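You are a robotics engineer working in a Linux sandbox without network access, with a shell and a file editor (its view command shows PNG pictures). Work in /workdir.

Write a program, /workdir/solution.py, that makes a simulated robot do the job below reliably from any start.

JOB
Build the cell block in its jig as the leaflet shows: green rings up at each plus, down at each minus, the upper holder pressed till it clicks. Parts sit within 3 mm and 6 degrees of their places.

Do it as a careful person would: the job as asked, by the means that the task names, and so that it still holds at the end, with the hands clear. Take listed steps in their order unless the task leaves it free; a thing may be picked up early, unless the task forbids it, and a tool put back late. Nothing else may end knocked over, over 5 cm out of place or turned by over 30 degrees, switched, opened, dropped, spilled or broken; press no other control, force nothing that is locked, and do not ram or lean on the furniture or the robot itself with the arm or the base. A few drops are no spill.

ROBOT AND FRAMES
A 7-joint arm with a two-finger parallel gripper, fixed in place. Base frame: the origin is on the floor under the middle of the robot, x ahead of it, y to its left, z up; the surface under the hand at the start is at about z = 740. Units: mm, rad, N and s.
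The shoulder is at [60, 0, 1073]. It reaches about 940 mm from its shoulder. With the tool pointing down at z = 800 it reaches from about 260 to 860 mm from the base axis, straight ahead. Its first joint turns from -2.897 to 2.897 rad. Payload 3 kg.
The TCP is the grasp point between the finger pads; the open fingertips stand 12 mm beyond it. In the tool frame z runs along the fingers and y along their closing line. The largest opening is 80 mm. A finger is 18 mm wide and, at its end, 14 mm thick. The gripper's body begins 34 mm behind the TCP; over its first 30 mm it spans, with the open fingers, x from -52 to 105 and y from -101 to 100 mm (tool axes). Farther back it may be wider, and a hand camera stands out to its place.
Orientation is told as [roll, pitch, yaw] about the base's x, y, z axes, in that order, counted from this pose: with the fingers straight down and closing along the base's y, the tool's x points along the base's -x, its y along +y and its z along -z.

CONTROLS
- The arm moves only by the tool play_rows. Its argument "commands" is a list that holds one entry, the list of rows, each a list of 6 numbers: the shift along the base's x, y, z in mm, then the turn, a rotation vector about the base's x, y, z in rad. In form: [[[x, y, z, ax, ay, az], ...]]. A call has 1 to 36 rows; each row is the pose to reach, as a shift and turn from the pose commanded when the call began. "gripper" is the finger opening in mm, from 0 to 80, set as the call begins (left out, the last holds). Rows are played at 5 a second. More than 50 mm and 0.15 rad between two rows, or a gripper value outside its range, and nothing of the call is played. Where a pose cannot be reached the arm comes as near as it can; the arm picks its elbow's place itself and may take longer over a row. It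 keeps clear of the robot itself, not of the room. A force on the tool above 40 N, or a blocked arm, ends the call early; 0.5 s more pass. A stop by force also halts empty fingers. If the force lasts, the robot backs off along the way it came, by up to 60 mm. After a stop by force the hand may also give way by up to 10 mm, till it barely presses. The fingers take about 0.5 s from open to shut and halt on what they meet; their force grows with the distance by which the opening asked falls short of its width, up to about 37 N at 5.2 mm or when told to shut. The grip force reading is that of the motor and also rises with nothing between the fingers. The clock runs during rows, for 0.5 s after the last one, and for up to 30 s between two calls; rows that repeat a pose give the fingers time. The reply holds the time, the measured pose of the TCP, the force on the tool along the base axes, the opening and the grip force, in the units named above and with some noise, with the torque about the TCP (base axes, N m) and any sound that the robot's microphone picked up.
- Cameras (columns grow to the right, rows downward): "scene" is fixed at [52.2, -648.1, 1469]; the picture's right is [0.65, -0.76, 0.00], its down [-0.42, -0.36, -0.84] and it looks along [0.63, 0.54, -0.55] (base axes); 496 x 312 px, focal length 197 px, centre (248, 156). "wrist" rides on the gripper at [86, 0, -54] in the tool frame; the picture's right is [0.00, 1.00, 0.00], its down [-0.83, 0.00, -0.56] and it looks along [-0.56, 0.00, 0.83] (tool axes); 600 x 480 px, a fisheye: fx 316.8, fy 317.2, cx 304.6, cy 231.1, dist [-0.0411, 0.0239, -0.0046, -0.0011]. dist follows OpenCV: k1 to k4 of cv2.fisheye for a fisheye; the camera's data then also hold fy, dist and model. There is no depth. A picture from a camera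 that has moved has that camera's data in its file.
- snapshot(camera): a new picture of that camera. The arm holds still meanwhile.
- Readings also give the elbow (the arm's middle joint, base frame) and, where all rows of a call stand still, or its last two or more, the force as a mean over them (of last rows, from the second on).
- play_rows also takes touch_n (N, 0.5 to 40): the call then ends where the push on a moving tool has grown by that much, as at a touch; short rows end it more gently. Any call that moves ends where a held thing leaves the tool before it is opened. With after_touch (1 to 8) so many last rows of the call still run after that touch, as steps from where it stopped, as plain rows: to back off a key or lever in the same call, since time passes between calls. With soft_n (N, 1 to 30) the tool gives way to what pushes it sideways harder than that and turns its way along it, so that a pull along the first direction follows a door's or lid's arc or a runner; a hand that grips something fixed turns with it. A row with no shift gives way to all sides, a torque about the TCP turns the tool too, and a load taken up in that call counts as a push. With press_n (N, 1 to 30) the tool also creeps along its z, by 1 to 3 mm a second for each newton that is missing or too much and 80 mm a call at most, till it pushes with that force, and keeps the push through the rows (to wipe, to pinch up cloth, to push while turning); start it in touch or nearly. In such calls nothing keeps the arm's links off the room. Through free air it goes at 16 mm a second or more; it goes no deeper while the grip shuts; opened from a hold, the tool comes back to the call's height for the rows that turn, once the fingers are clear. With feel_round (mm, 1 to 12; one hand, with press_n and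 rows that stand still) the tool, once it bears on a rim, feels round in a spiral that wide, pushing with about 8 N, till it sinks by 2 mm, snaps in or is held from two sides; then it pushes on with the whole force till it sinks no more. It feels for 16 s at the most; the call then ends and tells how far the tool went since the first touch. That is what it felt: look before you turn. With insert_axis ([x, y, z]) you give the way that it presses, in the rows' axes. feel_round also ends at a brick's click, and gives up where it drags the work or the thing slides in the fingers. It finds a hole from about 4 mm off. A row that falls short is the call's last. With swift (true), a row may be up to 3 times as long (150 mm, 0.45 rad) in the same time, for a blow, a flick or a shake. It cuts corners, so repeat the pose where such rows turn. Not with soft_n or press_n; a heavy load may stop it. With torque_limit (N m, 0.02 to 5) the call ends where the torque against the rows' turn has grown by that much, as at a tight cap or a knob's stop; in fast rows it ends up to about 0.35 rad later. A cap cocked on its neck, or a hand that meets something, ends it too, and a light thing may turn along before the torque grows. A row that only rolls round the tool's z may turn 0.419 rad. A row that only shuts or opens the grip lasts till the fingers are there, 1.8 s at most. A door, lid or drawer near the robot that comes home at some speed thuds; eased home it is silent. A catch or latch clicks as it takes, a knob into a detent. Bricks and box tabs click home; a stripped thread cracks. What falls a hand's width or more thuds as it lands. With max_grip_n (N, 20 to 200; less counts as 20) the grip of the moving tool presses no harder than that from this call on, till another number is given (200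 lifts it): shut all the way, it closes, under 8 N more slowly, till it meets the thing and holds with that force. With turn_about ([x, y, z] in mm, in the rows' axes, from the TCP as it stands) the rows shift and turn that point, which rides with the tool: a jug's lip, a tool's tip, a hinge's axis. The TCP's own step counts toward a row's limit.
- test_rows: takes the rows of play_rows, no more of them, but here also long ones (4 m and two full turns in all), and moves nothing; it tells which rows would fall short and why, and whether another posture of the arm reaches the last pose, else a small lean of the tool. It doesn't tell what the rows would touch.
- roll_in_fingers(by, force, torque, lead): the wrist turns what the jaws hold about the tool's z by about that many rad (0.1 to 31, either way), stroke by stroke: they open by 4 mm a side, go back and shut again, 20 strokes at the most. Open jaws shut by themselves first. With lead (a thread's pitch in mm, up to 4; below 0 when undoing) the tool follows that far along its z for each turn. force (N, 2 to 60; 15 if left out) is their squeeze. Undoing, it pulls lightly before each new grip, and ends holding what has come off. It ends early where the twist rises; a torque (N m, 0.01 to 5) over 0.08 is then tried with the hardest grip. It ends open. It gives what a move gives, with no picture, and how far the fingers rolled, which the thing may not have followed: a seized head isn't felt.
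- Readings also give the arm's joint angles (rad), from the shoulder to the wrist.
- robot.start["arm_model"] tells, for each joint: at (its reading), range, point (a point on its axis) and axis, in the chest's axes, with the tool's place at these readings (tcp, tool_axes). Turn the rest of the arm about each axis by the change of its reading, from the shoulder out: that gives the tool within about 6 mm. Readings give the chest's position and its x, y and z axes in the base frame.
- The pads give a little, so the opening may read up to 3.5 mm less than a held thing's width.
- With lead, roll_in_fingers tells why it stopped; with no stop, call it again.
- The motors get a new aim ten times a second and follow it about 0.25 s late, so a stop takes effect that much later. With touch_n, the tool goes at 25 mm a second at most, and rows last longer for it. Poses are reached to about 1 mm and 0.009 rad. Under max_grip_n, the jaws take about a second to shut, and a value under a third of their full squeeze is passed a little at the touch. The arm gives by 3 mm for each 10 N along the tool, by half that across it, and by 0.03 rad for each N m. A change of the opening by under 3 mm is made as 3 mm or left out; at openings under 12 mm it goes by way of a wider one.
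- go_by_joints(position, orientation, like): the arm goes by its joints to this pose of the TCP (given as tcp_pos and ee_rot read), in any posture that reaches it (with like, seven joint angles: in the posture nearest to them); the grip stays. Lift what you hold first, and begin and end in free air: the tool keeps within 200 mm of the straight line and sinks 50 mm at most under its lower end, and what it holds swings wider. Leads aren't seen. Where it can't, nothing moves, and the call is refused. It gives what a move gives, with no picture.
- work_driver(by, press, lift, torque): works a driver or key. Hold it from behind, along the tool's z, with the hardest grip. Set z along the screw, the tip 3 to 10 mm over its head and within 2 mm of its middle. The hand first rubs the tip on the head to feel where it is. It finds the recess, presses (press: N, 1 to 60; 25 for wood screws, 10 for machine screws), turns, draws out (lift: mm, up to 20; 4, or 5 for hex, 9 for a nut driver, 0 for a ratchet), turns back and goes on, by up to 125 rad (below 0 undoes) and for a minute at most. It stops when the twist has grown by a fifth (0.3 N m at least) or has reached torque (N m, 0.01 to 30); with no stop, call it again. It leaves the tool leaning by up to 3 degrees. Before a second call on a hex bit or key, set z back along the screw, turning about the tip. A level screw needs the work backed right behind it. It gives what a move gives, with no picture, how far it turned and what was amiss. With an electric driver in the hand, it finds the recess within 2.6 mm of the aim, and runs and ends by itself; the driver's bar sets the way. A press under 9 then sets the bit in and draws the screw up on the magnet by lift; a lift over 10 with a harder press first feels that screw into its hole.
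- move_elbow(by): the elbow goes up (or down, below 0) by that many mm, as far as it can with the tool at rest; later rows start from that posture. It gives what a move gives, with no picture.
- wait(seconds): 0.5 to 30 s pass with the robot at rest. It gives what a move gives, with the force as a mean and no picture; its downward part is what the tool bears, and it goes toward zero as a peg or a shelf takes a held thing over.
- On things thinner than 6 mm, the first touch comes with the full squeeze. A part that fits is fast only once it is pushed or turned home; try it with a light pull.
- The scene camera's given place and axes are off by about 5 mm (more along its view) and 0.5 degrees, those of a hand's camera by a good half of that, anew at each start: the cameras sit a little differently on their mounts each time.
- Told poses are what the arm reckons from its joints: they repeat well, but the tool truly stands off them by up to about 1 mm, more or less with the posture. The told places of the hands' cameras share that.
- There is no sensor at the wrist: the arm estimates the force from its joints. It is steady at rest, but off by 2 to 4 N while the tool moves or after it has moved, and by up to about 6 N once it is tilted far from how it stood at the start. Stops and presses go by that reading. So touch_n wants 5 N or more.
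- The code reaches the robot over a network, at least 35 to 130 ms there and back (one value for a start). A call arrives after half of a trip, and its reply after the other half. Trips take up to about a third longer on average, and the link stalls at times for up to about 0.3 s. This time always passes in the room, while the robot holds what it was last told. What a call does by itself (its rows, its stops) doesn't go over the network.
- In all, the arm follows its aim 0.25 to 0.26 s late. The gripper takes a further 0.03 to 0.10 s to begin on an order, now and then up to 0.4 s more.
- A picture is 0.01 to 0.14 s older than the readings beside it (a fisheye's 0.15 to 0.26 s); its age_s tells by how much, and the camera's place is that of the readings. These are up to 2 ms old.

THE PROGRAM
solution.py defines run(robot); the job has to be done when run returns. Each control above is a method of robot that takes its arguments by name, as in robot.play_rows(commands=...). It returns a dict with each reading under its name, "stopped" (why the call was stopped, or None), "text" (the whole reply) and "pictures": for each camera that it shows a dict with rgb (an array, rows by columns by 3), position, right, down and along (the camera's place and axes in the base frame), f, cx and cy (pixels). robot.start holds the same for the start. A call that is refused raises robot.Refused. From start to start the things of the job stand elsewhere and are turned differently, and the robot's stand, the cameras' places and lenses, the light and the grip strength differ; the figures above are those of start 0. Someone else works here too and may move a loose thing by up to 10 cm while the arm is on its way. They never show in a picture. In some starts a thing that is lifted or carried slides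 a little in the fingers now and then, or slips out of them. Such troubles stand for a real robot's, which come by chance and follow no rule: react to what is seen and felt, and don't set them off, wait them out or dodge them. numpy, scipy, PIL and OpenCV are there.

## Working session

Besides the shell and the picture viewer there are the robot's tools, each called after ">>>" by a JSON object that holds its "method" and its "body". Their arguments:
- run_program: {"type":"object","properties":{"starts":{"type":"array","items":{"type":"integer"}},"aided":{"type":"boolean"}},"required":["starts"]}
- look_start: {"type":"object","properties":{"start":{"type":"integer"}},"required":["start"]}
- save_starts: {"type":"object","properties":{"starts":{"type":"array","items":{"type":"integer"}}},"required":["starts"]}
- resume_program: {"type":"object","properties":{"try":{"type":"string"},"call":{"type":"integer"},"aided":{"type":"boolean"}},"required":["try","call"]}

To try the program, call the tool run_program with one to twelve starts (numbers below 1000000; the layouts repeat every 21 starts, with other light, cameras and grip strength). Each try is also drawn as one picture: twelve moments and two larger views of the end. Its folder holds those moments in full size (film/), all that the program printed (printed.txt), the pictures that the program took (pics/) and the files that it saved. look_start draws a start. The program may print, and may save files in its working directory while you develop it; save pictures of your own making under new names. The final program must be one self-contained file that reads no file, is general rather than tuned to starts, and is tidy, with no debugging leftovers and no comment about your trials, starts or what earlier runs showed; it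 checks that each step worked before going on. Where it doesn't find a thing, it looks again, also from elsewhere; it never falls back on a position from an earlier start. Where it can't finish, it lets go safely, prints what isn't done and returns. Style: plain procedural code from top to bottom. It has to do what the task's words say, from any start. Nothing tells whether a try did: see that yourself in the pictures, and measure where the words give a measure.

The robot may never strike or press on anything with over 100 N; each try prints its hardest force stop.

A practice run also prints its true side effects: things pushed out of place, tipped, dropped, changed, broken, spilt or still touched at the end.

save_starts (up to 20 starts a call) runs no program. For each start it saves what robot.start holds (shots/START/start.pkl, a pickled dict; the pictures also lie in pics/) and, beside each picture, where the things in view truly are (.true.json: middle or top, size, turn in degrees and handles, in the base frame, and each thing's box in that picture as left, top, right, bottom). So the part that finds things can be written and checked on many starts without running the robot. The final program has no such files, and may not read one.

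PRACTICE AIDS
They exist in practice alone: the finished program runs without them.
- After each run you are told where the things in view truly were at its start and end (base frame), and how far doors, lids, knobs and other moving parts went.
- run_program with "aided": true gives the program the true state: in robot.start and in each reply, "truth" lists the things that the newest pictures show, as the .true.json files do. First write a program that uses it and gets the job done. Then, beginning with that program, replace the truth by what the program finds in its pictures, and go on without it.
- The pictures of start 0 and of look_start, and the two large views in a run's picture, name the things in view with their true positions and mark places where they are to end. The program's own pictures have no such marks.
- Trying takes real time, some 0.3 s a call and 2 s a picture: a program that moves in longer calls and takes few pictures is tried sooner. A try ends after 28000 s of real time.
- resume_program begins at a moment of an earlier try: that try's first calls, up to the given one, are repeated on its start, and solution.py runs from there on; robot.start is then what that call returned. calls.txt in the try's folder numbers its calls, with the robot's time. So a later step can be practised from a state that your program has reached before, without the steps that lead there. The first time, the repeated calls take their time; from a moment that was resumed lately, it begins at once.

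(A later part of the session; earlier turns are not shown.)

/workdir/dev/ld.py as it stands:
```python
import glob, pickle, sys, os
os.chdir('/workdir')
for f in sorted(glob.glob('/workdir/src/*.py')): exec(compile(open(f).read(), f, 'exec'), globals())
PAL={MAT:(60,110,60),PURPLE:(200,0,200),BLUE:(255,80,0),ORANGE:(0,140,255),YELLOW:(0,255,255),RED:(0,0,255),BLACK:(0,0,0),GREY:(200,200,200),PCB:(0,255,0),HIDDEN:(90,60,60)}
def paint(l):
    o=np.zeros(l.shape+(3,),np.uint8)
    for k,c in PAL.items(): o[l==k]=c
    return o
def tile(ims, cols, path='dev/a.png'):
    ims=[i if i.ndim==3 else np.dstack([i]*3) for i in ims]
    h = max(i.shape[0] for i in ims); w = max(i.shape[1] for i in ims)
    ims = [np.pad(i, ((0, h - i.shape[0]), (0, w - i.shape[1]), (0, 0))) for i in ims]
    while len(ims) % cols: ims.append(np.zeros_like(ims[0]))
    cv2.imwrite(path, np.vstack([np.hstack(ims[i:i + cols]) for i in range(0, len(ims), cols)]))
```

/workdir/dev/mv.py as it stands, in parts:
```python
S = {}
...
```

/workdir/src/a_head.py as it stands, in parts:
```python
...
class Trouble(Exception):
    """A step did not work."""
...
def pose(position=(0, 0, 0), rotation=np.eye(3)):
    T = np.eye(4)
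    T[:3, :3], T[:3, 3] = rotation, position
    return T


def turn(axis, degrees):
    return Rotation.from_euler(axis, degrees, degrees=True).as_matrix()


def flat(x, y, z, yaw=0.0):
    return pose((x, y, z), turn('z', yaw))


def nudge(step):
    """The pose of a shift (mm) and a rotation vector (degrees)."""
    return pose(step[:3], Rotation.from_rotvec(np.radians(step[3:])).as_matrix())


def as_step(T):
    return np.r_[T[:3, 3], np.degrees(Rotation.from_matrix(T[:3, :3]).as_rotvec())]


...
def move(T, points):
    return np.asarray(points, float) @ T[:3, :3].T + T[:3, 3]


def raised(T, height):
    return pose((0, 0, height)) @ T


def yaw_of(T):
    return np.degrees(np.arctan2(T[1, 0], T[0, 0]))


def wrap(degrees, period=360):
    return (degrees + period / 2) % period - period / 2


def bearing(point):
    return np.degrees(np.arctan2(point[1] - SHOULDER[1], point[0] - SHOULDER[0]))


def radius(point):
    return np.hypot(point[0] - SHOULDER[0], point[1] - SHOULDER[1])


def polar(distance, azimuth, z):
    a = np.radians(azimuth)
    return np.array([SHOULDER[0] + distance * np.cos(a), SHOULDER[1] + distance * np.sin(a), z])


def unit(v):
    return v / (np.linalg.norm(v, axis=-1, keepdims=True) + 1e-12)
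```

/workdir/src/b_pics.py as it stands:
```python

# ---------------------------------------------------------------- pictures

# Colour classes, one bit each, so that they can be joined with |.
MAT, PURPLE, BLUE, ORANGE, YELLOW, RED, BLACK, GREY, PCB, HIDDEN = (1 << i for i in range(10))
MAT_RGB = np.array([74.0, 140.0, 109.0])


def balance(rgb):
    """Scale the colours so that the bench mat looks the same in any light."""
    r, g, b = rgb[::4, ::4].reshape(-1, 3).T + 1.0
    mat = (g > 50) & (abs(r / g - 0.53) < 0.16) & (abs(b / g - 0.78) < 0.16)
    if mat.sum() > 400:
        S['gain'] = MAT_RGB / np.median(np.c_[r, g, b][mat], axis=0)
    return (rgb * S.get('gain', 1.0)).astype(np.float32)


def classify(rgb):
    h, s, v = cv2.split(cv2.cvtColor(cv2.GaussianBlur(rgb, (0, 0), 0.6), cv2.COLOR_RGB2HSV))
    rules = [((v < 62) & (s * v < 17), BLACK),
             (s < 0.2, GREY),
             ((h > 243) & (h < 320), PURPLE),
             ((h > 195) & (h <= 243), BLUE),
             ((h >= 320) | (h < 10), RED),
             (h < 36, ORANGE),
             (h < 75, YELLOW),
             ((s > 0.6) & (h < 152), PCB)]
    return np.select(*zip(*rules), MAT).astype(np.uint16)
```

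View /workdir/dev/a.png

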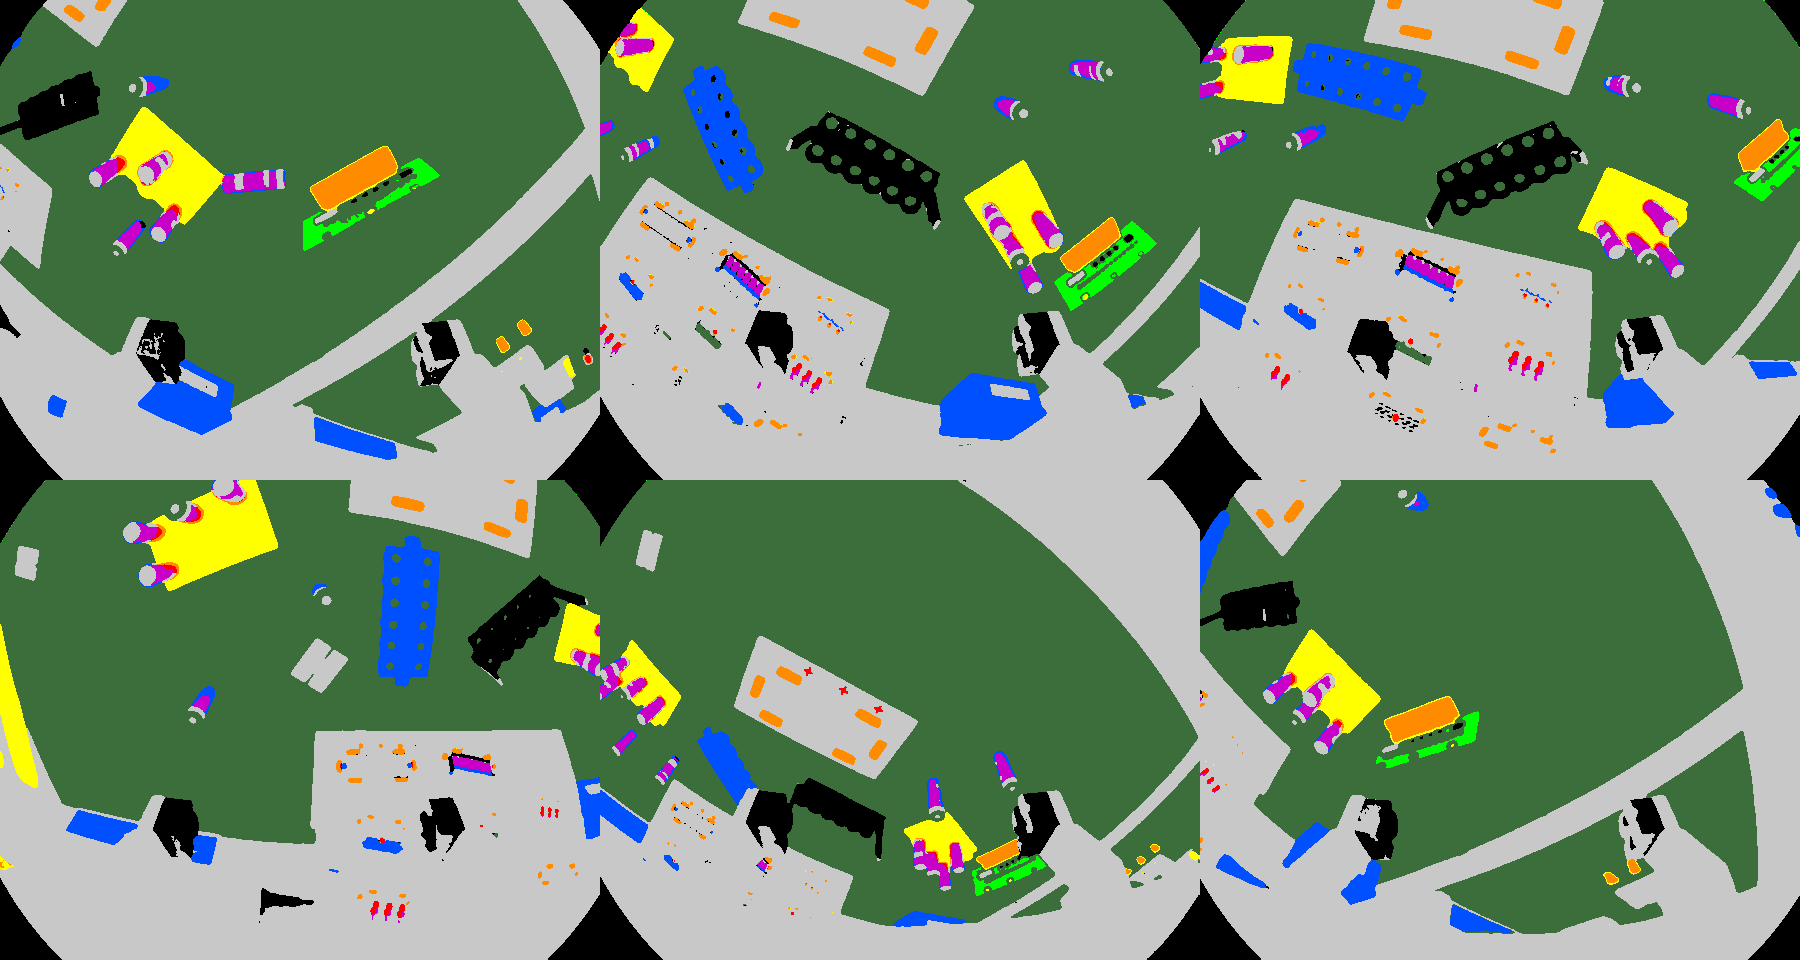

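```bash
cd /workdir; cat >> src/b_pics.py <<'E'

def camera_pose(picture):
    u, _, v = np.linalg.svd(np.array([picture[k] for k in ('right', 'down', 'along')], float).T)
    return pose(picture['position'], u @ v)


def project(points):
    """Pixels of points given in the fisheye camera's frame."""
    focal, middle, k = S['lens']
    r = np.hypot(points[..., 0], points[..., 1]) + 1e-9
    a = np.minimum(np.arctan2(r, points[..., 2]), 1.5)
    return middle + focal * points[..., :2] * (a * np.polyval(k, a * a) / r)[..., None]


def rays(pixels):
    """Directions, in the camera's frame, in which these pixels look."""
    focal, middle, k = S['lens']
    xy = (pixels - middle) / focal
    a = d = np.linalg.norm(xy, axis=-1, keepdims=True) + 1e-9
    for _ in range(6):
        a = d / np.polyval(k, a * a)
    return np.concatenate([xy * np.sin(a) / d, np.cos(a)], -1)


def learn_camera(picture, tool):
    """Note the lens, the camera's place on the tool, and where each pixel looks."""
    S['lens'] = (np.array([picture['f'], picture['fy']]), np.array([picture['cx'], picture['cy']]),
                 np.r_[picture['dist'][::-1], 1.0])
    S['mount'], S['mount error'] = inv(tool) @ camera_pose(picture), np.zeros(6)
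    rows, columns = picture['rgb'].shape[:2]
    S['rays'] = rays(np.dstack(np.meshgrid(np.arange(columns), np.arange(rows))).astype(float))


def make_view(picture, opening):
    """A picture with its colour classes; the hand and the dark corners count as hidden."""
    rgb = balance(picture['rgb'].astype(np.float32))
    label = classify(rgb)
    eye, d = S['mount'][:3, 3], S['rays'] @ S['mount'][:3, :3].T
    back = np.maximum(-d[..., 0], 1e-6)
    fingers = ((eye[2] + (eye[0] - 11) * d[..., 2] / back < 15)
               & ((eye[0] + 9) * abs(d[..., 1]) / back > opening / 2 - 3))
    label[fingers | (back > 2.6 * d[..., 2]) | (S['rays'][..., 2] < 0.5)] = HIDDEN
    label[[0, -1]] = label[:, [0, -1]] = HIDDEN
    return {'rgb': rgb, 'label': label, 'tool': camera_pose(picture) @ inv(S['mount'])}


def camera_of(view):
    return view['tool'] @ S['mount'] @ nudge(S['mount error'])


def labels_at(view, pixels):
    rows, columns = view['label'].shape
    return view['label'][np.clip(np.rint(pixels[..., 1]).astype(int), 0, rows - 1),
                         np.clip(np.rint(pixels[..., 0]).astype(int), 0, columns - 1)]

E
cat > src/c_models.py <<'E'

# ---------------------------------------------------------------- shapes of the things

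def prism(colour, outline, z0, z1):
    """A convex upright solid: its bounding planes, and points along its edges."""
    a = np.array(outline, float)
    b = np.roll(a, -1, 0)
    sides = np.c_[unit(b - a)[:, ::-1] * (1, -1), np.zeros(len(a))]
    up = np.array([0, 0, 1.0])
    edges = []
    for i, side in enumerate(sides):
        for p, q, other in (((*a[i], z1), (*b[i], z1), up), ((*a[i], z0), (*b[i], z0), -up),
                            ((*a[i], z0), (*a[i], z1), sides[i - 1])):
            p, q = np.array(p), np.array(q)
            count = max(1, int(np.linalg.norm(q - p) / 4))
            edges += [(p + (q - p) * (k + 0.5) / count, unit(q - p), side, other) for k in range(count)]
    return {'colour': colour, 'outline': a, 'z': (z0, z1), 'edges': np.array(edges),
            'normals': np.vstack([sides, up, -up]), 'offsets': np.r_[(sides[:, :2] * a).sum(1), z1, -z0]}


def box(colour, x0, x1, y0, y1, z0, z1):
    (x0, x1), (y0, y1) = sorted((x0, x1)), sorted((y0, y1))
    return prism(colour, [(x0, y0), (x1, y0), (x1, y1), (x0, y1)], z0, z1)


def rod(colour, x, y, r, z0, z1):
    a = np.arange(24) * np.pi / 12
    return prism(colour, np.c_[np.cos(a), np.sin(a)] * r * 1.005 + (x, y), z0, z1)


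BOTH = (-1, 1)
COLUMNS = (np.arange(6) - 2.5) * 24.5
SOCKETS = [(u, v) for v in (17.5, -17.5) for u in COLUMNS]
POCKETS = (-49.0, 0.0, 49.0)
MARKS_AT = -51.4
SLEEVE = PURPLE | BLUE | RED

# The block's frame has x along its rows and y away from the jig's strip of marks.
SHAPES = {
    'jig': [box(GREY, -113.4, 113.4, -60.7, 53.9, -10, 0)]
    + [box(ORANGE, s * 40, s * 72, t * 30.8, t * 39.1, 0, 8) for s in BOTH for t in BOTH]
    + [box(ORANGE, s * 83.4, s * 94.3, -12.7, 12.7, 0, 8) for s in BOTH],
    'lower holder': [box(BLACK, -74, 74, -30, 30, 0, 2)]
    + [rod(BLACK, u, v, 12.2, 2, 15) for u, v in SOCKETS]
    + [box(BLACK, s * 77.5, s * 83, -6.6, 6.6, 0, 73) for s in BOTH]
    + [box(BLACK, s * 73, s * 77.5, -4, 4, 0, 58) for s in BOTH],
    'upper holder': [box(BLUE, -73.3, 73.3, -29.3, 29.3, 9.5, 14), box(BLUE, -86, 86, -7, 7, 9.5, 11.3)]
    + [rod(BLUE, u, v, 12, 0, 9.5) for u, v in SOCKETS],
    'cell': [rod(SLEEVE, 0, 0, 10.5, -34.6, 34.6), rod(GREY, 0, 0, 8.5, -35, -34.6),
             rod(MAT | PCB, 0, 0, 10, 34.6, 34.7), rod(GREY, 0, 0, 5, 34.7, 35)],
    'board': [box(PCB, -77, 77, -0.8, 0.8, 0, 66)],
    'stand': [box(ORANGE, -47.5, 47.5, -22.5, 22.5, 0, 18)],
    'plate': [box(GREY, -22.5, 22.5, -27, 27, 0, 0.4), box(GREY, -7, 7, -0.3, 0.3, 0.4, 20)],
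}


def thing(kind, T):
    return {'kind': kind, 'pose': T}

E
cat > src/d_fit.py <<'E'

# ---------------------------------------------------------------- measuring poses

def first_hits(things, eye, directions):
    """Distance and colour of the first solid on each ray."""
    distance, colour = np.full(len(directions), np.inf), np.zeros(len(directions), int)
    for item in things:
        back = inv(item['pose'])
        o, d = move(back, eye), directions @ back[:3, :3].T
        for part in SHAPES[item['kind']]:
            along = d @ part['normals'].T + 1e-12
            t = (part['offsets'] - part['normals'] @ o) / along
            enter = np.where(along < 0, t, 0).max(1)
            hit = (enter < np.where(along > 0, t, np.inf).min(1)) & (enter < distance)
            distance[hit], colour[hit] = enter[hit], part['colour']
    return distance, colour


def outline(view, item, others):
    """Points of a thing where its colour should meet another in this view, with the edge's normal."""
    parts = SHAPES[item['kind']]
    edges = np.vstack([part['edges'] for part in parts])
    colour = np.concatenate([np.full(len(part['edges']), part['colour']) for part in parts])
    camera = camera_of(view)
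    seen = inv(camera) @ item['pose']
    sight = inv(seen)[:3, 3] - edges[:, 0]
    keep = (sight * edges[:, 2]).sum(1) * (sight * edges[:, 3]).sum(1) < 0
    keep &= labels_at(view, project(move(seen, edges[:, 0]))) != HIDDEN
    edges, colour, sight = edges[keep], colour[keep], sight[keep]
    points = edges[:, 0]
    pixels = project(move(seen, points))
    outward = np.cross(edges[:, 1], sight)
    outward *= np.sign((outward * (edges[:, 2] + edges[:, 3])).sum(1))[:, None]
    normals = unit(project(move(seen, points + 0.1 * edges[:, 1])) - pixels)[:, ::-1] * (1, -1)
    normals *= np.sign((normals * (project(move(seen, points + 0.1 * unit(outward))) - pixels)).sum(1))[:, None]
    probes = np.vstack([pixels + k * normals for k in (-1.5, 0.3, 2.5)])
    distance, met = first_hits([item] + others, camera[:3, 3], rays(probes) @ camera[:3, :3].T)
    distance, same = distance.reshape(3, -1), met.reshape(3, -1) == colour
    keep = same[0] & ~same[1:].any(0) & (distance[1] > np.linalg.norm(sight, axis=1) - 3)
    return points[keep], pixels[keep], normals[keep], colour[keep]


def find_edges(view, pixels, normals, colour, reach):
    """How far out along each normal the colour really ends (pixels), and whether it does."""
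    s = np.arange(-reach - 3, reach + 3.01, 0.25)
    line = (pixels[:, None] + s[:, None] * normals[:, None]).astype(np.float32)
    beside = (normals[:, None, ::-1] * (1, -1)).astype(np.float32)
    rgb = sum(cv2.remap(view['rgb'], line + k * beside, None, cv2.INTER_CUBIC) for k in (-1, 0, 1)) / 3
    label = labels_at(view, line)
    inside = uniform_filter1d(((label & colour[:, None]) > 0).astype(float), 7, axis=1)
    gate = np.clip(inside[:, 4:-20] - inside[:, 20:-4], 0, 1)
    slope = np.linalg.norm(gaussian_filter1d(rgb, 2.5, axis=1, order=1), axis=2) * 4
    peak = (slope[:, 12:-12] >= slope[:, 11:-13]) & (slope[:, 12:-12] >= slope[:, 13:-11])
    merit = peak * gate * np.sqrt(slope[:, 12:-12]) * np.exp(-0.5 * (s[12:-12] / reach) ** 2)
    i, k = np.arange(len(pixels)), merit.argmax(1)
    a, b, c = (slope[i, k + 12 + j] for j in (-1, 0, 1))
    found = (merit[i, k] > 0) & (gate[i, k] > 0.4) & (b > 3) & (label[i, k + 24] != HIDDEN)
    return s[k + 12] + 0.125 * (a - c) / np.minimum(a - 2 * b + c, -1e-6), found


def fit(item, views, spread, others=(), reaches=(8, 5, 3, 2), pivot=np.eye(4), mount_spread=np.zeros(6)):
    """Fit a thing's outline to the views; returns its pose and the share of the outline that matches.

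    The spreads say how far the pose (in the frame `pivot` of the thing) and the camera's mount may be off.
    """
    start, spreads = item['pose'] @ pivot, np.r_[spread, mount_spread]
    free, x, mount, share = np.flatnonzero(spreads), np.zeros(12), S['mount error'], 0.0
    others = [other for other in others if other is not item]

    def placed(x):
        S['mount error'] = mount + x[6:]
        return start @ nudge(x[:6]) @ inv(pivot)

    for reach in reaches:
        matches, expected = [], 0
        for view in views:
            points, pixels, normals, colour = outline(view, thing(item['kind'], placed(x)), others)
            expected += len(points)
            if len(points):
                out, ok = find_edges(view, pixels, normals, colour, reach)
                matches.append((view, points[ok], (pixels + out[:, None] * normals)[ok], normals[ok]))
        count = sum(len(match[1]) for match in matches)
        if count < 8:
            return item['pose'], 0.0

        def errors(x):
            T = placed(x)
            return np.concatenate([((project(move(inv(camera_of(view)) @ T, points)) - pixels) * normals).sum(1)
                                   for view, points, pixels, normals in matches])

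        for _ in range(5):
            e = errors(x)
            J = np.array([(errors(x + 0.01 * np.eye(12)[k]) - e) / 0.01 for k in free]).T
            w = min(1, 30 * len(views) / count) / 0.3 ** 2 / (1 + (e / (0.25 * reach)) ** 2)
            prior = 1 / spreads[free] ** 2
            x[free] -= np.linalg.solve(J.T @ (w[:, None] * J) + np.diag(prior), J.T @ (w * e) + prior * x[free])
        share = (abs(errors(x)) < 1.2).sum() / expected
    return placed(x), share


# ---------------------------------------------------------------- searching

GRID = 2.0


def plan_view(views, middle, half, z):
    """The level z as the views agree on it: a function from colours to a map of their share."""
    x, y = np.meshgrid(*(m + np.arange(-half, half + 1, GRID) for m in middle[:2]))
    points = np.dstack([x, y, np.full_like(x, z)])
    shares = {}
    for view in views:
        camera = camera_of(view)
        down = (camera[2, 3] - z) / np.linalg.norm(points - camera[:3, 3], axis=2)
        near = down > 0.45
        label = labels_at(view, project(move(inv(camera), points[near])))
        for colour in np.unique(label[label != HIDDEN]):
            shares.setdefault(colour, np.zeros(x.shape, np.float32))[near] += (label == colour) * down[near] ** 3
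    total = sum(shares.values()) + np.full(x.shape, 0.01, np.float32)
    return points, lambda colours: sum(share for colour, share in shares.items() if colour & colours) / total


def stencil(shapes, yaw, size):
    """A mask of these outlines, turned by yaw, with weights that add up to one."""
    mask = np.zeros((4 * size, 4 * size), np.uint8)
    for shape, value in shapes:
        corners = shape['outline'] @ turn('z', yaw)[:2, :2].T * 4 / GRID + 2 * size - 0.5
        cv2.fillConvexPoly(mask, np.rint(corners).astype(np.int32), value)
    mask = cv2.resize(mask.astype(np.float32), (size, size), interpolation=cv2.INTER_AREA)
    return mask / mask.sum()


def patch(colours, weight, shapes, holes=()):
    return colours, weight, [(shape, 1) for shape in shapes] + [(hole, 0) for hole in holes]


def slab(x, y):
    return box(0, -x, x, -y, y, 0, 1)


def disc(r, x=0.0, y=0.0):
    return rod(0, x, y, r, 0, 1)


def blot(colours, x, y):
    """A rectangle of a colour, with something else around it."""
    return [patch(colours, 1, [slab(x - 2, y - 2)]), patch(colours, -1, [slab(x + 10, y + 10)], [slab(x + 3, y + 3)])]


# How things look from above: the level to look at, the turns to try, and patches of colour.
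PATTERNS = {
    'jig': (TABLE + 12, range(0, 360, 4),
            [patch(ORANGE, 0.5, SHAPES['jig'][1:]),
             patch(GREY | RED, 0.5, [box(0, -111, 111, -59, 52, 0, 1)], [slab(96, 41)]),
             patch(GREY | RED, -0.5, [box(0, -124, 124, -71, 64, 0, 1)], [box(0, -116, 116, -63, 56, 0, 1)]),
             patch(RED, 1, [box(0, -70, 70, MARKS_AT - 6, MARKS_AT + 6, 0, 1)])]),
    'lower holder': (TABLE + 8, range(0, 180, 4), blot(BLACK, 76, 30)),
    'upper holder': (TABLE + 10, range(0, 180, 4), blot(BLUE, 76, 30)),
    'stand': (TABLE + 10, range(0, 180, 5), blot(ORANGE, 47, 22)),
    'plate': (TABLE, range(0, 180, 6), blot(GREY, 22.5, 27)),
}


def search(views, name, middle, half, least):
    """Places within `half` of `middle` that match a pattern, best first: (score, x, y, yaw)."""
    z, yaws, patches = PATTERNS[name]
    extent = max(np.linalg.norm(shape['outline'], axis=1).max() for _, _, shapes in patches for shape, _ in shapes)
    size = 2 * int(extent / GRID) + 3
    points, share = plan_view(views, middle, half + extent, z)
    maps = [np.asarray(share(colours), np.float32) for colours, _, _ in patches]
    best, best_yaw = np.full(points.shape[:2], -1.0), np.zeros(points.shape[:2])
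    for yaw in yaws:
        score = sum(weight * cv2.filter2D(image, -1, stencil(shapes, yaw, size))
                    for image, (_, weight, shapes) in zip(maps, patches))
        best_yaw[score > best], best = yaw, np.maximum(best, score)
    peaks = (best > least) & (best == maximum_filter(best, size // 2))
    peaks &= (abs(points[..., :2] - middle[:2]) <= half).all(2)
    return sorted(zip(best[peaks], points[peaks, 0], points[peaks, 1], best_yaw[peaks]), reverse=True)

E
cat >> dev/ld.py <<'E'
import time, json
def startpic(s):
    d=pickle.load(open(f'shots/{s}/start.pkl','rb'))
    return d
def toolof(r): return pose(r['tcp_pos'], Rotation.from_euler('xyz', r['ee_rot']).as_matrix() @ FINGERS_DOWN)
def begin(s):
    d=startpic(s); learn_camera(d['pictures']['wrist'], toolof(d)); return d
TRUTH=pickle.load(open('dev/truth.pkl','rb'))
def overlay(view,items,others=(),sc=3,pad=15,g=.8,reach=2,crop=None):
    O=[outline(view,it,[o for o in list(others)+list(items) if o is not it]) for it in items]
    uv=np.vstack([o[1] for o in O])
    if not len(uv): return np.zeros((5,5,3),np.uint8)
    x0,y0=np.maximum(uv.min(0)-pad,0).astype(int); x1,y1=np.minimum(uv.max(0)+pad,[600,480]).astype(int)
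    if crop: x0,y0,x1,y1=crop
    im=(255*np.clip(view['rgb'][y0:y1,x0:x1,::-1]/255.,0,1)**g).astype(np.uint8)
    im=cv2.resize(im,None,fx=sc,fy=sc,interpolation=cv2.INTER_CUBIC)
    for P,px,n,c in O:
        if not len(P): continue
        out,ok=find_edges(view,px,n,c,reach)
        for (u,v),o,k in zip(px,out,ok):
            cv2.circle(im,(int(((u-x0+.5)*sc-.5)*16),int(((v-y0+.5)*sc-.5)*16)),16,(0,0,255) if k and abs(o)<.6 else (0,255,255) if k else (255,255,0),-1,cv2.LINE_AA,4)
    return im
np.set_printoptions(precision=2,suppress=True,linewidth=170)
E
cat > dev/t2.py <<'E'
exec(open('/workdir/dev/ld.py').read())
J={}
for s in range(20):
    d=begin(s); v=make_view(d['pictures']['wrist'],80); t=time.time()
    r=search([v],'jig',np.array([560,0]),480,0.3)
    out=''
    if r:
        sc,x,y,yaw=r[0]; T,sh=fit(thing('jig',flat(x,y,750,yaw)),[v],[8,8,0,0,0,4]); J[s]=T
        az=[wrap(bearing(t['centre'])-bearing(T[:3,3])) for t in TRUTH[s]]; rr=[radius(t['centre']) for t in TRUTH[s]]
        out=f'{T[:2,3]} yaw {yaw_of(T):.1f} sh {sh:.2f} az {bearing(T[:3,3]):.0f} r {radius(T[:3,3]):.0f} things az {min(az):.0f}..{max(az):.0f} r {min(rr):.0f}..{max(rr):.0f}'
    print(s,'hand az',round(bearing(d['tcp_pos'])),np.round([q[0] for q in r[:2]],2),out,round(time.time()-t,1))
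pickle.dump(J,open('dev/jigs.pkl','wb'))
print(np.round(S['mount'],4)); print({t['name']:t['size'] for t in TRUTH[0]})
E
python dev/t2.py
```

```text
0 hand az 45 [0.96 0.34] [596.59 146.65] yaw -90.1 sh 0.87 az 15 r 556 things az -52..28 r 515..885 3.9
1 hand az 28 [0.98 0.33] [593.08 100.91] yaw -90.2 sh 0.83 az 11 r 543 things az -47..38 r 480..878 4.1
2 hand az 11 [1.03 0.35] [591.91 198.93] yaw -90.2 sh 0.84 az 21 r 568 things az -53..24 r 466..904 3.9
3 hand az -27 [0.87 0.3 ] [642.03  98.47] yaw -90.1 sh 0.66 az 10 r 590 things az -36..36 r 573..869 3.8
4 hand az 31 [1.04 0.36] [591.12 148.2 ] yaw -90.3 sh 0.88 az 16 r 551 things az -40..32 r 426..884 3.9
5 hand az -2 [0.97 0.33] [650.3  150.74] yaw -89.9 sh 0.57 az 14 r 609 things az -48..33 r 482..880 3.8
6 hand az 3 [1.01] [647.77  96.26] yaw -90.2 sh 0.87 az 9 r 596 things az -36..35 r 570..865 4.2
7 hand az 5 [1.04 0.36] [589.7  100.65] yaw -90.4 sh 0.71 az 11 r 539 things az -35..38 r 444..861 4.1
8 hand az 28 [1.04 0.36] [588.04  97.64] yaw -89.7 sh 0.89 az 10 r 537 things az -42..33 r 595..821 3.8
9 hand az 42 [0.97 0.34] [592.23  94.94] yaw -89.5 sh 0.82 az 10 r 541 things az -37..29 r 484..858 3.8
10 hand az 24 [1.03 0.36] [594.39 101.38] yaw -89.3 sh 0.88 az 11 r 544 things az -54..29 r 519..843 3.9
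11 hand az 32 [1.03] [594.   151.23] yaw -90.3 sh 0.67 az 16 r 555 things az -47..24 r 485..899 3.8
12 hand az -39 [0.95 0.33] [598.09 100.51] yaw -89.8 sh 0.67 az 11 r 547 things az -33..31 r 521..835 3.7
13 hand az -20 [0.98] [594.45  98.35] yaw -90.1 sh 0.85 az 10 r 543 things az -38..37 r 583..847 3.8
14 hand az -23 [1.   0.36] [600.16 147.68] yaw -90.4 sh 0.77 az 15 r 560 things az -56..27 r 401..864 3.9
15 hand az 7 [0.94] [ 562.52 -284.52] yaw -134.7 sh 0.77 az -30 r 577 things az -44..31 r 507..865 4.0
16 hand az -21 [0.97] [595.29  99.09] yaw -90.2 sh 0.92 az 10 r 544 things az -45..28 r 525..874 4.2
17 hand az -6 [0.98 0.35] [591.27 200.31] yaw -90.1 sh 0.73 az 21 r 568 things az -50..25 r 537..867 3.7
18 hand az 57 [0.59] [602.09 142.92] yaw -90.3 sh 0.73 az 15 r 561 things az -50..30 r 509..868 3.7
19 hand az 34 [0.92] [588.77 101.52] yaw -89.5 sh 0.76 az 11 r 538 things az -47..29 r 483..847 3.6
[[ -0.    -0.83  -0.56  86.4 ]
 [  1.     0.    -0.     0.9 ]
 [  0.    -0.56   0.83 -52.9 ]
 [  0.     0.     0.     1.  ]]
{'black lower holder': [166.0, 60.0, 73.0], 'green sensing board': [154.0, 7.0, 66.0], 'banded cell': [21.0, 21.0, 70.0], 'tabbed nickel plate': [45.0, 54.0, 20.0]}
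```

```bash
cd /workdir; cat >> dev/ld.py <<'E'
def survey_of(s,run='008'):
    begin(s); L,T=pickle.load(open(f'runs/{run}_start{s}/views.pkl','rb'))
    return [make_view(p,p.get('opening',80)) for t,p in L],T
E
cat > dev/t3.py <<'E'
exec(open('/workdir/dev/ld.py').read())
ims=[]
for s in (2,13,15,17):
    V,T=survey_of(s); mid=polar(560,bearing(pickle.load(open('dev/jigs.pkl','rb'))[s][:3,3])-8,0)
    for n in ('lower holder','upper holder','stand','plate'):
        t=time.time(); r=search(V,n,mid,620,0.3); print(s,n,np.array(r[:5]).tolist().__repr__()[:0],[tuple(round(float(x),2) for x in q) for q in r[:5]],round(time.time()-t,1))
    print([(t['name'][:7],t['centre'][:2],t['yaw']) for t in T if 'cell' not in t['name']])
    if s in (13,2):
        P,sh=plan_view(V,np.array([730,100 if s==13 else 150]),440,813)
        ims.append(cv2.resize((np.dstack([sh(SLEEVE),sh(GREY),sh(SLEEVE)])*255).astype(np.uint8).transpose(1,0,2)[140:320],None,fx=4,fy=4,interpolation=cv2.INTER_LINEAR))
tile(ims,1)
E
python dev/t3.py
```

```text
2 lower holder  [(0.75, 737.87, 298.41, 84.0)] 2.0
2 upper holder  [(0.82, 771.87, 112.41, 44.0), (0.63, 1179.87, -109.59, 160.0), (0.61, 1105.87, 692.41, 128.0), (0.52, 1221.87, -333.59, 88.0)] 2.1
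2 stand  [(0.88, 697.35, 617.88, 160.0)] 1.9
2 plate  [(0.96, 503.47, -275.99, 72.0), (0.95, 501.47, -137.99, 96.0), (0.94, 745.47, -321.99, 18.0), (0.67, 1053.47, 730.01, 0.0), (0.64, 559.47, 106.01, 90.0)] 1.4
[('black l', [742.0, 299.0], -94.0), ('green s', [705.0, 633.0], -20.0), ('tabbed ', [506.0, -279.0], 73.0), ('tabbed ', [504.0, -140.0], -86.0), ('tabbed ', [749.0, -324.0], -162.0), ('blue up', [776.0, 111.0], 45.0)]
13 lower holder  [(0.81, 752.65, 188.86, 136.0)] 2.0
13 upper holder  [(0.8, 706.65, -23.14, 84.0), (0.66, 1128.65, 552.86, 28.0), (0.64, 1194.65, -291.14, 156.0), (0.53, 1226.65, -447.14, 76.0), (0.3, 1134.65, -107.14, 72.0)] 2.0
13 stand  [(0.89, 580.13, 550.34, 165.0), (0.3, 580.13, 22.34, 135.0)] 2.0
13 plate  [(0.93, 476.25, -91.54, 108.0), (0.93, 812.25, 18.46, 108.0), (0.92, 572.25, -277.54, 108.0), (0.56, 562.25, 2.46, 90.0), (0.55, 562.25, 192.46, 90.0)] 1.3
[('black l', [753.0, 192.0], 137.0), ('green s', [582.0, 568.0], -15.0), ('tabbed ', [813.0, 22.0], -73.0), ('tabbed ', [575.0, -274.0], 110.0)]
15 lower holder  [(0.76, 725.32, -337.89, 88.0)] 2.1
15 upper holder  [(0.77, 549.32, -431.89, 40.0), (0.49, 721.32, -939.89, 44.0), (0.47, 775.32, -939.89, 128.0)] 2.0
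15 stand  [(0.89, 834.8, 15.59, 105.0)] 1.9
15 plate  [(0.96, 218.92, -696.29, 144.0), (0.96, 368.92, -400.29, 18.0), (0.95, 226.92, -582.29, 144.0), (0.62, 602.92, -192.29, 48.0), (0.59, 468.92, -326.29, 42.0)] 1.4
[('black l', [728.0, -335.0], 87.0), ('green s', [852.0, 22.0], -76.0), ('tabbed ', [372.0, -399.0], 20.0), ('tabbed ', [231.0, -579.0], -36.0), ('tabbed ', [222.0, -695.0], -33.0), ('blue up', [551.0, -430.0], 42.0)]
17 lower holder  [(0.79, 729.54, 317.87, 140.0)] 2.1
17 upper holder  [(0.82, 749.54, 163.87, 4.0), (0.61, 1105.54, 693.87, 128.0), (0.51, 1215.54, -334.13, 88.0), (0.48, 1215.54, -272.13, 92.0), (0.32, 1171.54, -104.13, 4.0)] 2.1
17 stand  [(0.88, 657.02, 593.35, 160.0)] 2.0
17 plate  [(0.98, 675.14, -350.53, 162.0), (0.98, 477.14, 25.47, 108.0), (0.91, 823.14, 71.47, 60.0), (0.65, 1049.14, 723.47, 6.0), (0.64, 557.14, 107.47, 90.0)] 1.4
[('black l', [737.0, 318.0], 138.0), ('green s', [666.0, 610.0], -17.0), ('tabbed ', [678.0, -353.0], -19.0), ('tabbed ', [828.0, 71.0], -120.0)]
```

View /workdir/dev/a.png

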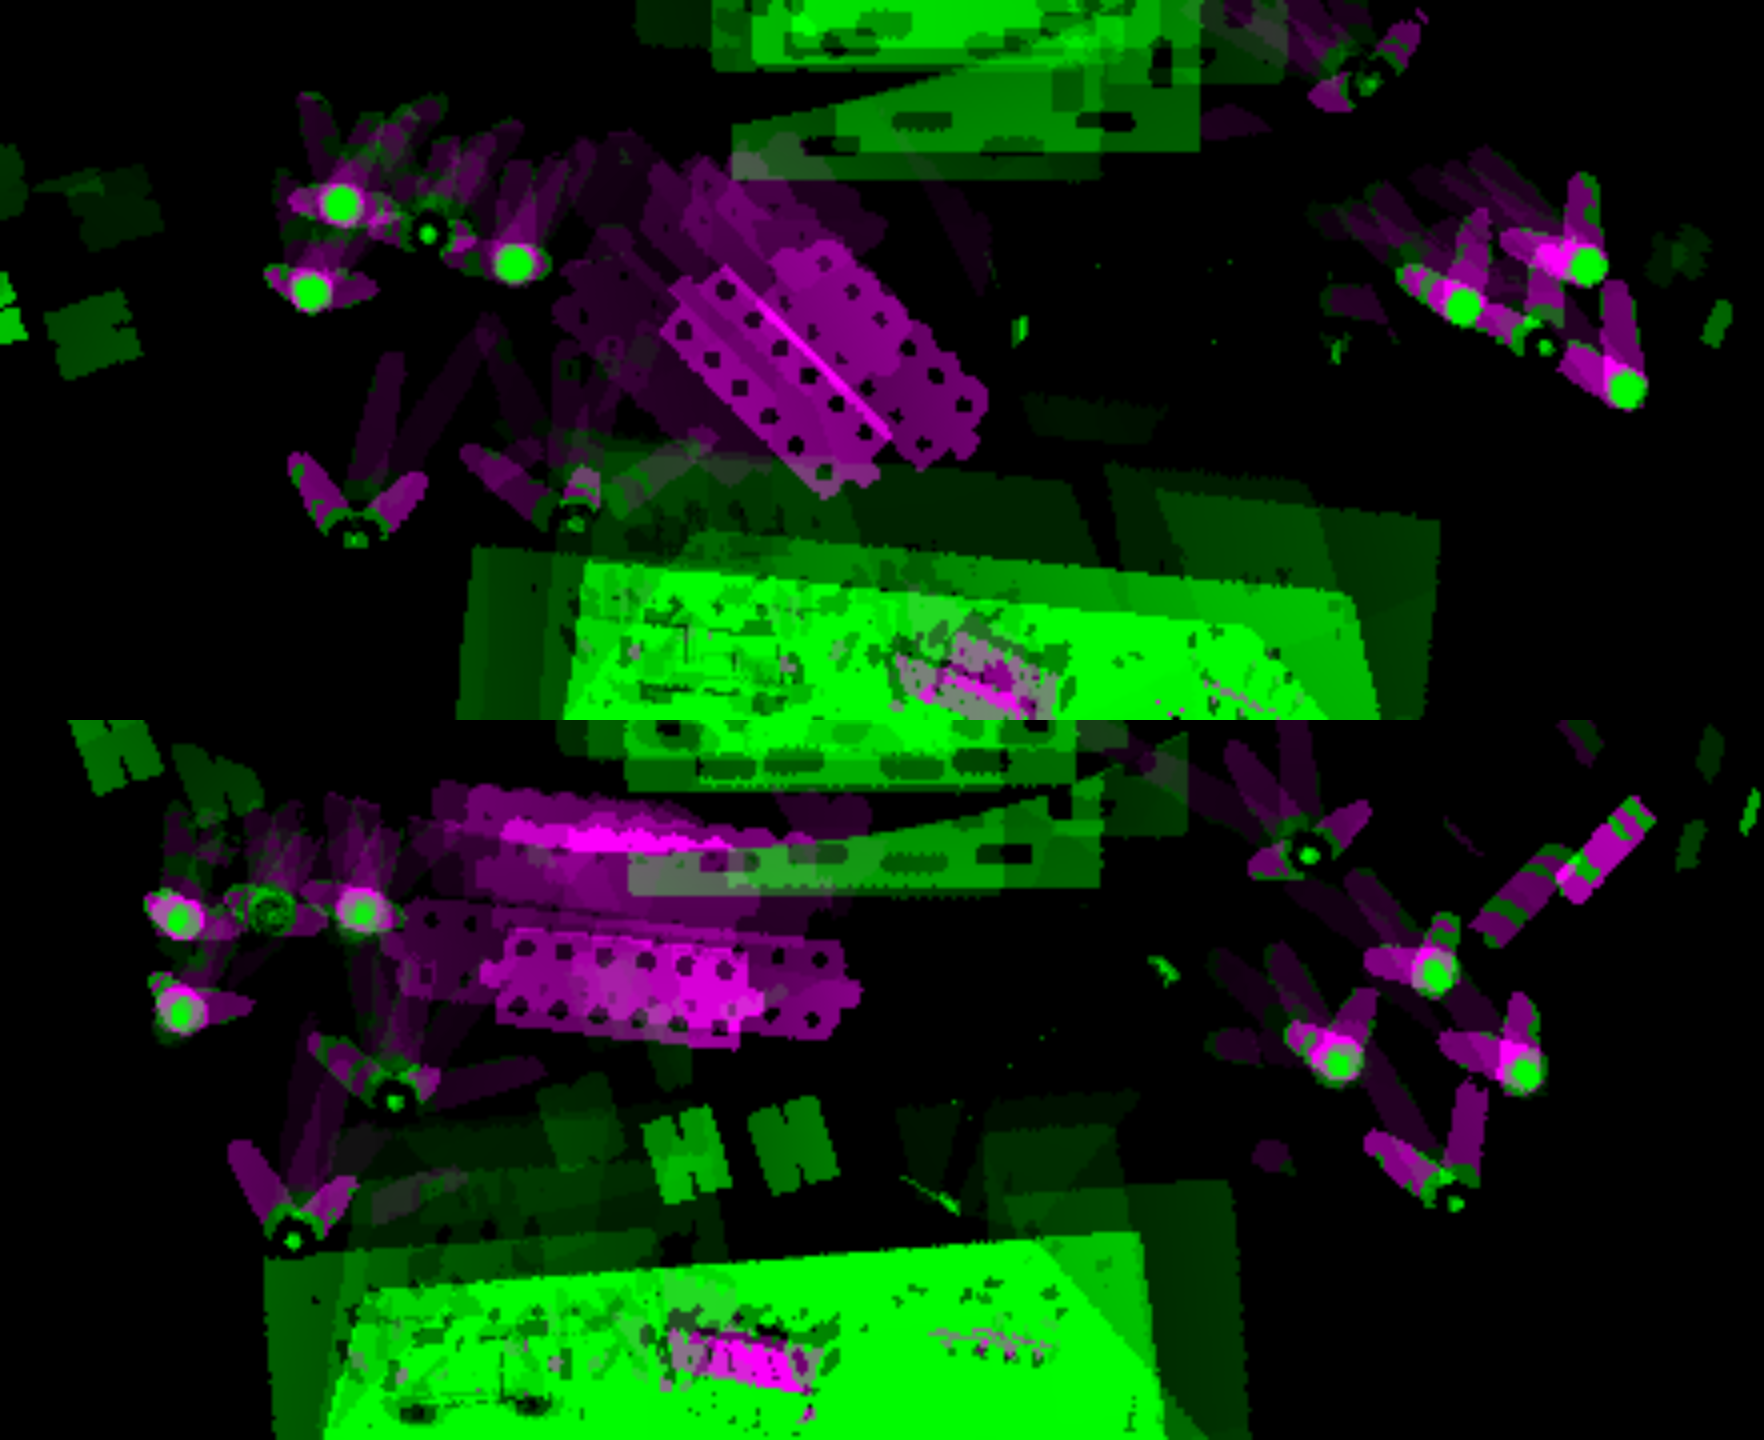

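```bash
cd /workdir; cat > src/e_arm.py <<'E'

# ---------------------------------------------------------------- the arm

CRUISE = 935.0


def tool_pose(position, yaw, lean=(0, 0)):
    """Fingers down, turned by yaw, then leant by a level rotation vector (degrees)."""
    return pose(position, nudge([0, 0, 0, *lean, 0])[:3, :3] @ turn('z', yaw) @ FINGERS_DOWN)


def angles_of(T):
    """The yaw and lean of a tool pose; the yaw is counted the way the wrist can turn."""
    axis = np.cross((0, 0, -1), T[:3, 2])
    lean = unit(axis)[:2] * np.degrees(np.arctan2(np.linalg.norm(axis), -T[2, 2]))
    yaw = yaw_of(nudge([0, 0, 0, *-lean, 0])[:3, :3] @ T[:3, :3] @ FINGERS_DOWN)
    middle = bearing(T[:3, 3]) + 45
    return np.r_[middle + wrap(yaw - middle), lean]


def reach_left(T):
    """How much farther the arm could stretch at this pose; below zero also where the wrist would not turn."""
    z = T[:3, 2]
    wrist = T[:3, 3] - 207 * z - SHOULDER
    along = wrist @ z
    if abs(angles_of(T)[0] - bearing(T[:3, 3]) - 45) > 150:
        return -1.0
    return 719 - np.hypot(along, np.linalg.norm(wrist - along * z) - 88)


def note(reply):
    S['reading'] = reply
    S['tool'] = pose(reply['tcp_pos'], Rotation.from_euler('xyz', reply['ee_rot']).as_matrix() @ FINGERS_DOWN)


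def leg(a, b, pace):
    """Poses along a straight way from a to b, with a soft start and end; pace is in mm per row."""
    qa, qb = np.r_[a[:3, 3], angles_of(a)], np.r_[b[:3, 3], angles_of(b)]
    count = int(max(np.linalg.norm(qb[:3] - qa[:3]) / pace, np.linalg.norm(qb[3:] - qa[3:]) / 6) + 1)
    t = np.arange(1, count + 1) / count
    t = t - 0.35 * np.sin(2 * np.pi * t) / (2 * np.pi)
    return [tool_pose(q[:3], q[3], q[4:]) for q in qa + t[:, None] * (qb - qa)]


def follow(path, **options):
    """Play these tool poses; returns why the arm stopped early, if it did."""
    while path:
        rows = []
        for T in path[:36]:
            rotation = Rotation.from_matrix(T[:3, :3] @ S['aim'][:3, :3].T).as_rotvec()
            if np.linalg.norm(rotation) > 2.8:
                break
            rows.append([float(x) for x in np.r_[T[:3, 3] - S['aim'][:3, 3], rotation]])
        note(S['robot'].play_rows(commands=[rows], **options))
        S['aim'], path = path[len(rows) - 1], path[len(rows):]
        stopped = S['reading']['stopped'] or ('out of reach' if 'out of reach' in S['reading']['text'] else None)
        if stopped:
            S['aim'] = S['tool']
            return stopped
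    return None


def glide(*targets, pace=34, **options):
    """Go through free air by way of these poses, and come to rest."""
    path = [S['aim']]
    for T in targets:
        path += leg(path[-1], T, pace)
    stopped = follow(path[1:] + [path[-1]] * 2, **options)
    if stopped:
        raise Trouble(f'the arm stopped: {stopped}')


def aloft(T):
    """The pose above T, drawn in from the back of the bench, where the hand can turn and cruise."""
    p = T[:3, 3]
    return pose(polar(min(radius(p), 680), bearing(p), max(p[2], CRUISE)), T[:3, :3])


def above(T):
    return raised(T, max(0, CRUISE - T[2, 3]))


def travel(T, **options):
    """Go up, across and down to T."""
    here = S['aim']
    if np.linalg.norm(as_step(inv(here) @ T)[3:]) < 25 and min(here[2, 3], T[2, 3]) >= CRUISE:
        glide(T, **options)
    else:
        glide(above(here), aloft(here), aloft(T), above(T), T, **options)


def settle(T, within=0.25):
    """Correct the arm's small errors until the measured pose is T."""
    for _ in range(6):
        error = as_step(inv(S['tool']) @ T)
        if np.linalg.norm(error[:2]) < within and abs(error[2]) < 2 * within and abs(error[3:]).max() < within:
            break
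        glide(S['aim'] @ nudge(0.7 * error))
    S['aim'] = T


def fingers(opening, **options):
    """Set the fingers, and return the opening at which they come to rest."""
    follow([S['aim']] * 4, gripper=float(opening), **options)
    return S['reading']['opening']


def look():
    return make_view(S['robot'].snapshot(camera='wrist')['pictures']['wrist'], S['reading']['opening'])


def look_from(T, **options):
    travel(T, **options)
    return look()


def facing(target, yaw, distance, slant=0.0, lean=(0, 0)):
    """The tool pose whose camera is `distance` from the target, which it sees `slant` off the fingers' line."""
    T = tool_pose((0, 0, 0), yaw, lean)
    sight = np.array([-np.sin(np.radians(slant)), 0, np.cos(np.radians(slant))])
    return pose(target - T[:3, :3] @ (S['mount'][:3, 3] + distance * sight), T[:3, :3])

E
cat > src/f_find.py <<'E'

# ---------------------------------------------------------------- finding the things

def find_jig(view):
    views = [view]
    start = bearing(S['tool'][:3, 3])
    for azimuth in (0, -35, 35, None):
        for _, x, y, yaw in search(views, 'jig', polar(450, start / 2, 0), 550, 0.55):
            T, share = fit(thing('jig', flat(x, y, TABLE + 10, yaw)), views[-1:], [8, 8, 0, 0, 0, 4])
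            if share > 0.35:
                return thing('jig', T)
        if azimuth is not None:
            views.append(look_from(tool_pose(polar(480, azimuth, 1040), azimuth)))
    raise Trouble('the jig was not found')


def calibrate(jig):
    """Look at the jig from several sides, and solve for its pose and the camera's true mount."""
    middle, ahead = jig['pose'][:3, 3], yaw_of(jig['pose']) + 90
    views = [look_from(facing(middle, ahead + yaw, distance, slant))
             for yaw, distance, slant in ((-80, 270, 22), (0, 330, 30), (0, 250, 0), (90, 270, 22), (170, 270, 15))]
    jig['pose'], share = fit(jig, views, [8, 8, 2, 0.3, 0.3, 3], reaches=(8, 5, 3, 2, 2),
                             mount_spread=[3, 3, 3, 0.7, 0.7, 0.7])
    if share < 0.5:
        raise Trouble('the jig could not be measured')
    return views


def survey(jig):
    """Pictures of the whole bench."""
    middle = bearing(jig['pose'][:3, 3])
    stops = [(480, a) for a in (38, -18, -48)] + [(720, a) for a in (-50, -29, -8, 13, 34)]
    views = []
    for distance, azimuth in stops:
        T = tool_pose(polar(distance, middle + azimuth, 1020), middle + azimuth)
        glide(T)
        views.append(look())
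    return views

E
cat > dev/hook.py <<'E'

# ---- development hooks
import pickle, time
LOG=[]; TR={}
_make_view=make_view
def make_view(picture, opening):
    v=_make_view(picture, opening); q=dict(picture); q['opening']=opening; q['err']=S['mount error'].copy(); q['tag']=S.get('tag'); LOG.append(q); v['n']=len(LOG)-1
    return v
def dump(**more):
    pickle.dump(dict(pics=LOG,truth=list(TR.values()),mount=S['mount'],lens=S['lens'],err=S['mount error'],**more),open('log.pkl','wb'))
def look():
    r=S['robot'].snapshot(camera='wrist')
    for t in r.get('truth',[]): TR[(t['name'],tuple(t['centre']))]=t
    return make_view(r['pictures']['wrist'], S['reading']['opening'])
np.set_printoptions(precision=2,suppress=True,linewidth=170)
E
cat > dev/ex2.py <<'E'
def run(robot):
    S['robot']=robot; note(robot.start); S['aim']=S['tool']; learn_camera(robot.start['pictures']['wrist'],S['tool'])
    t=time.time()
    jig=find_jig(make_view(robot.start['pictures']['wrist'],80)); calibrate(jig); survey(jig)
    print(as_step(jig['pose']),S['mount error'],S['reading']['t'],time.time()-t)
    dump(jig=jig)
E
cat src/*.py dev/hook.py dev/ex2.py > solution.py
```

```text
(no output)
```

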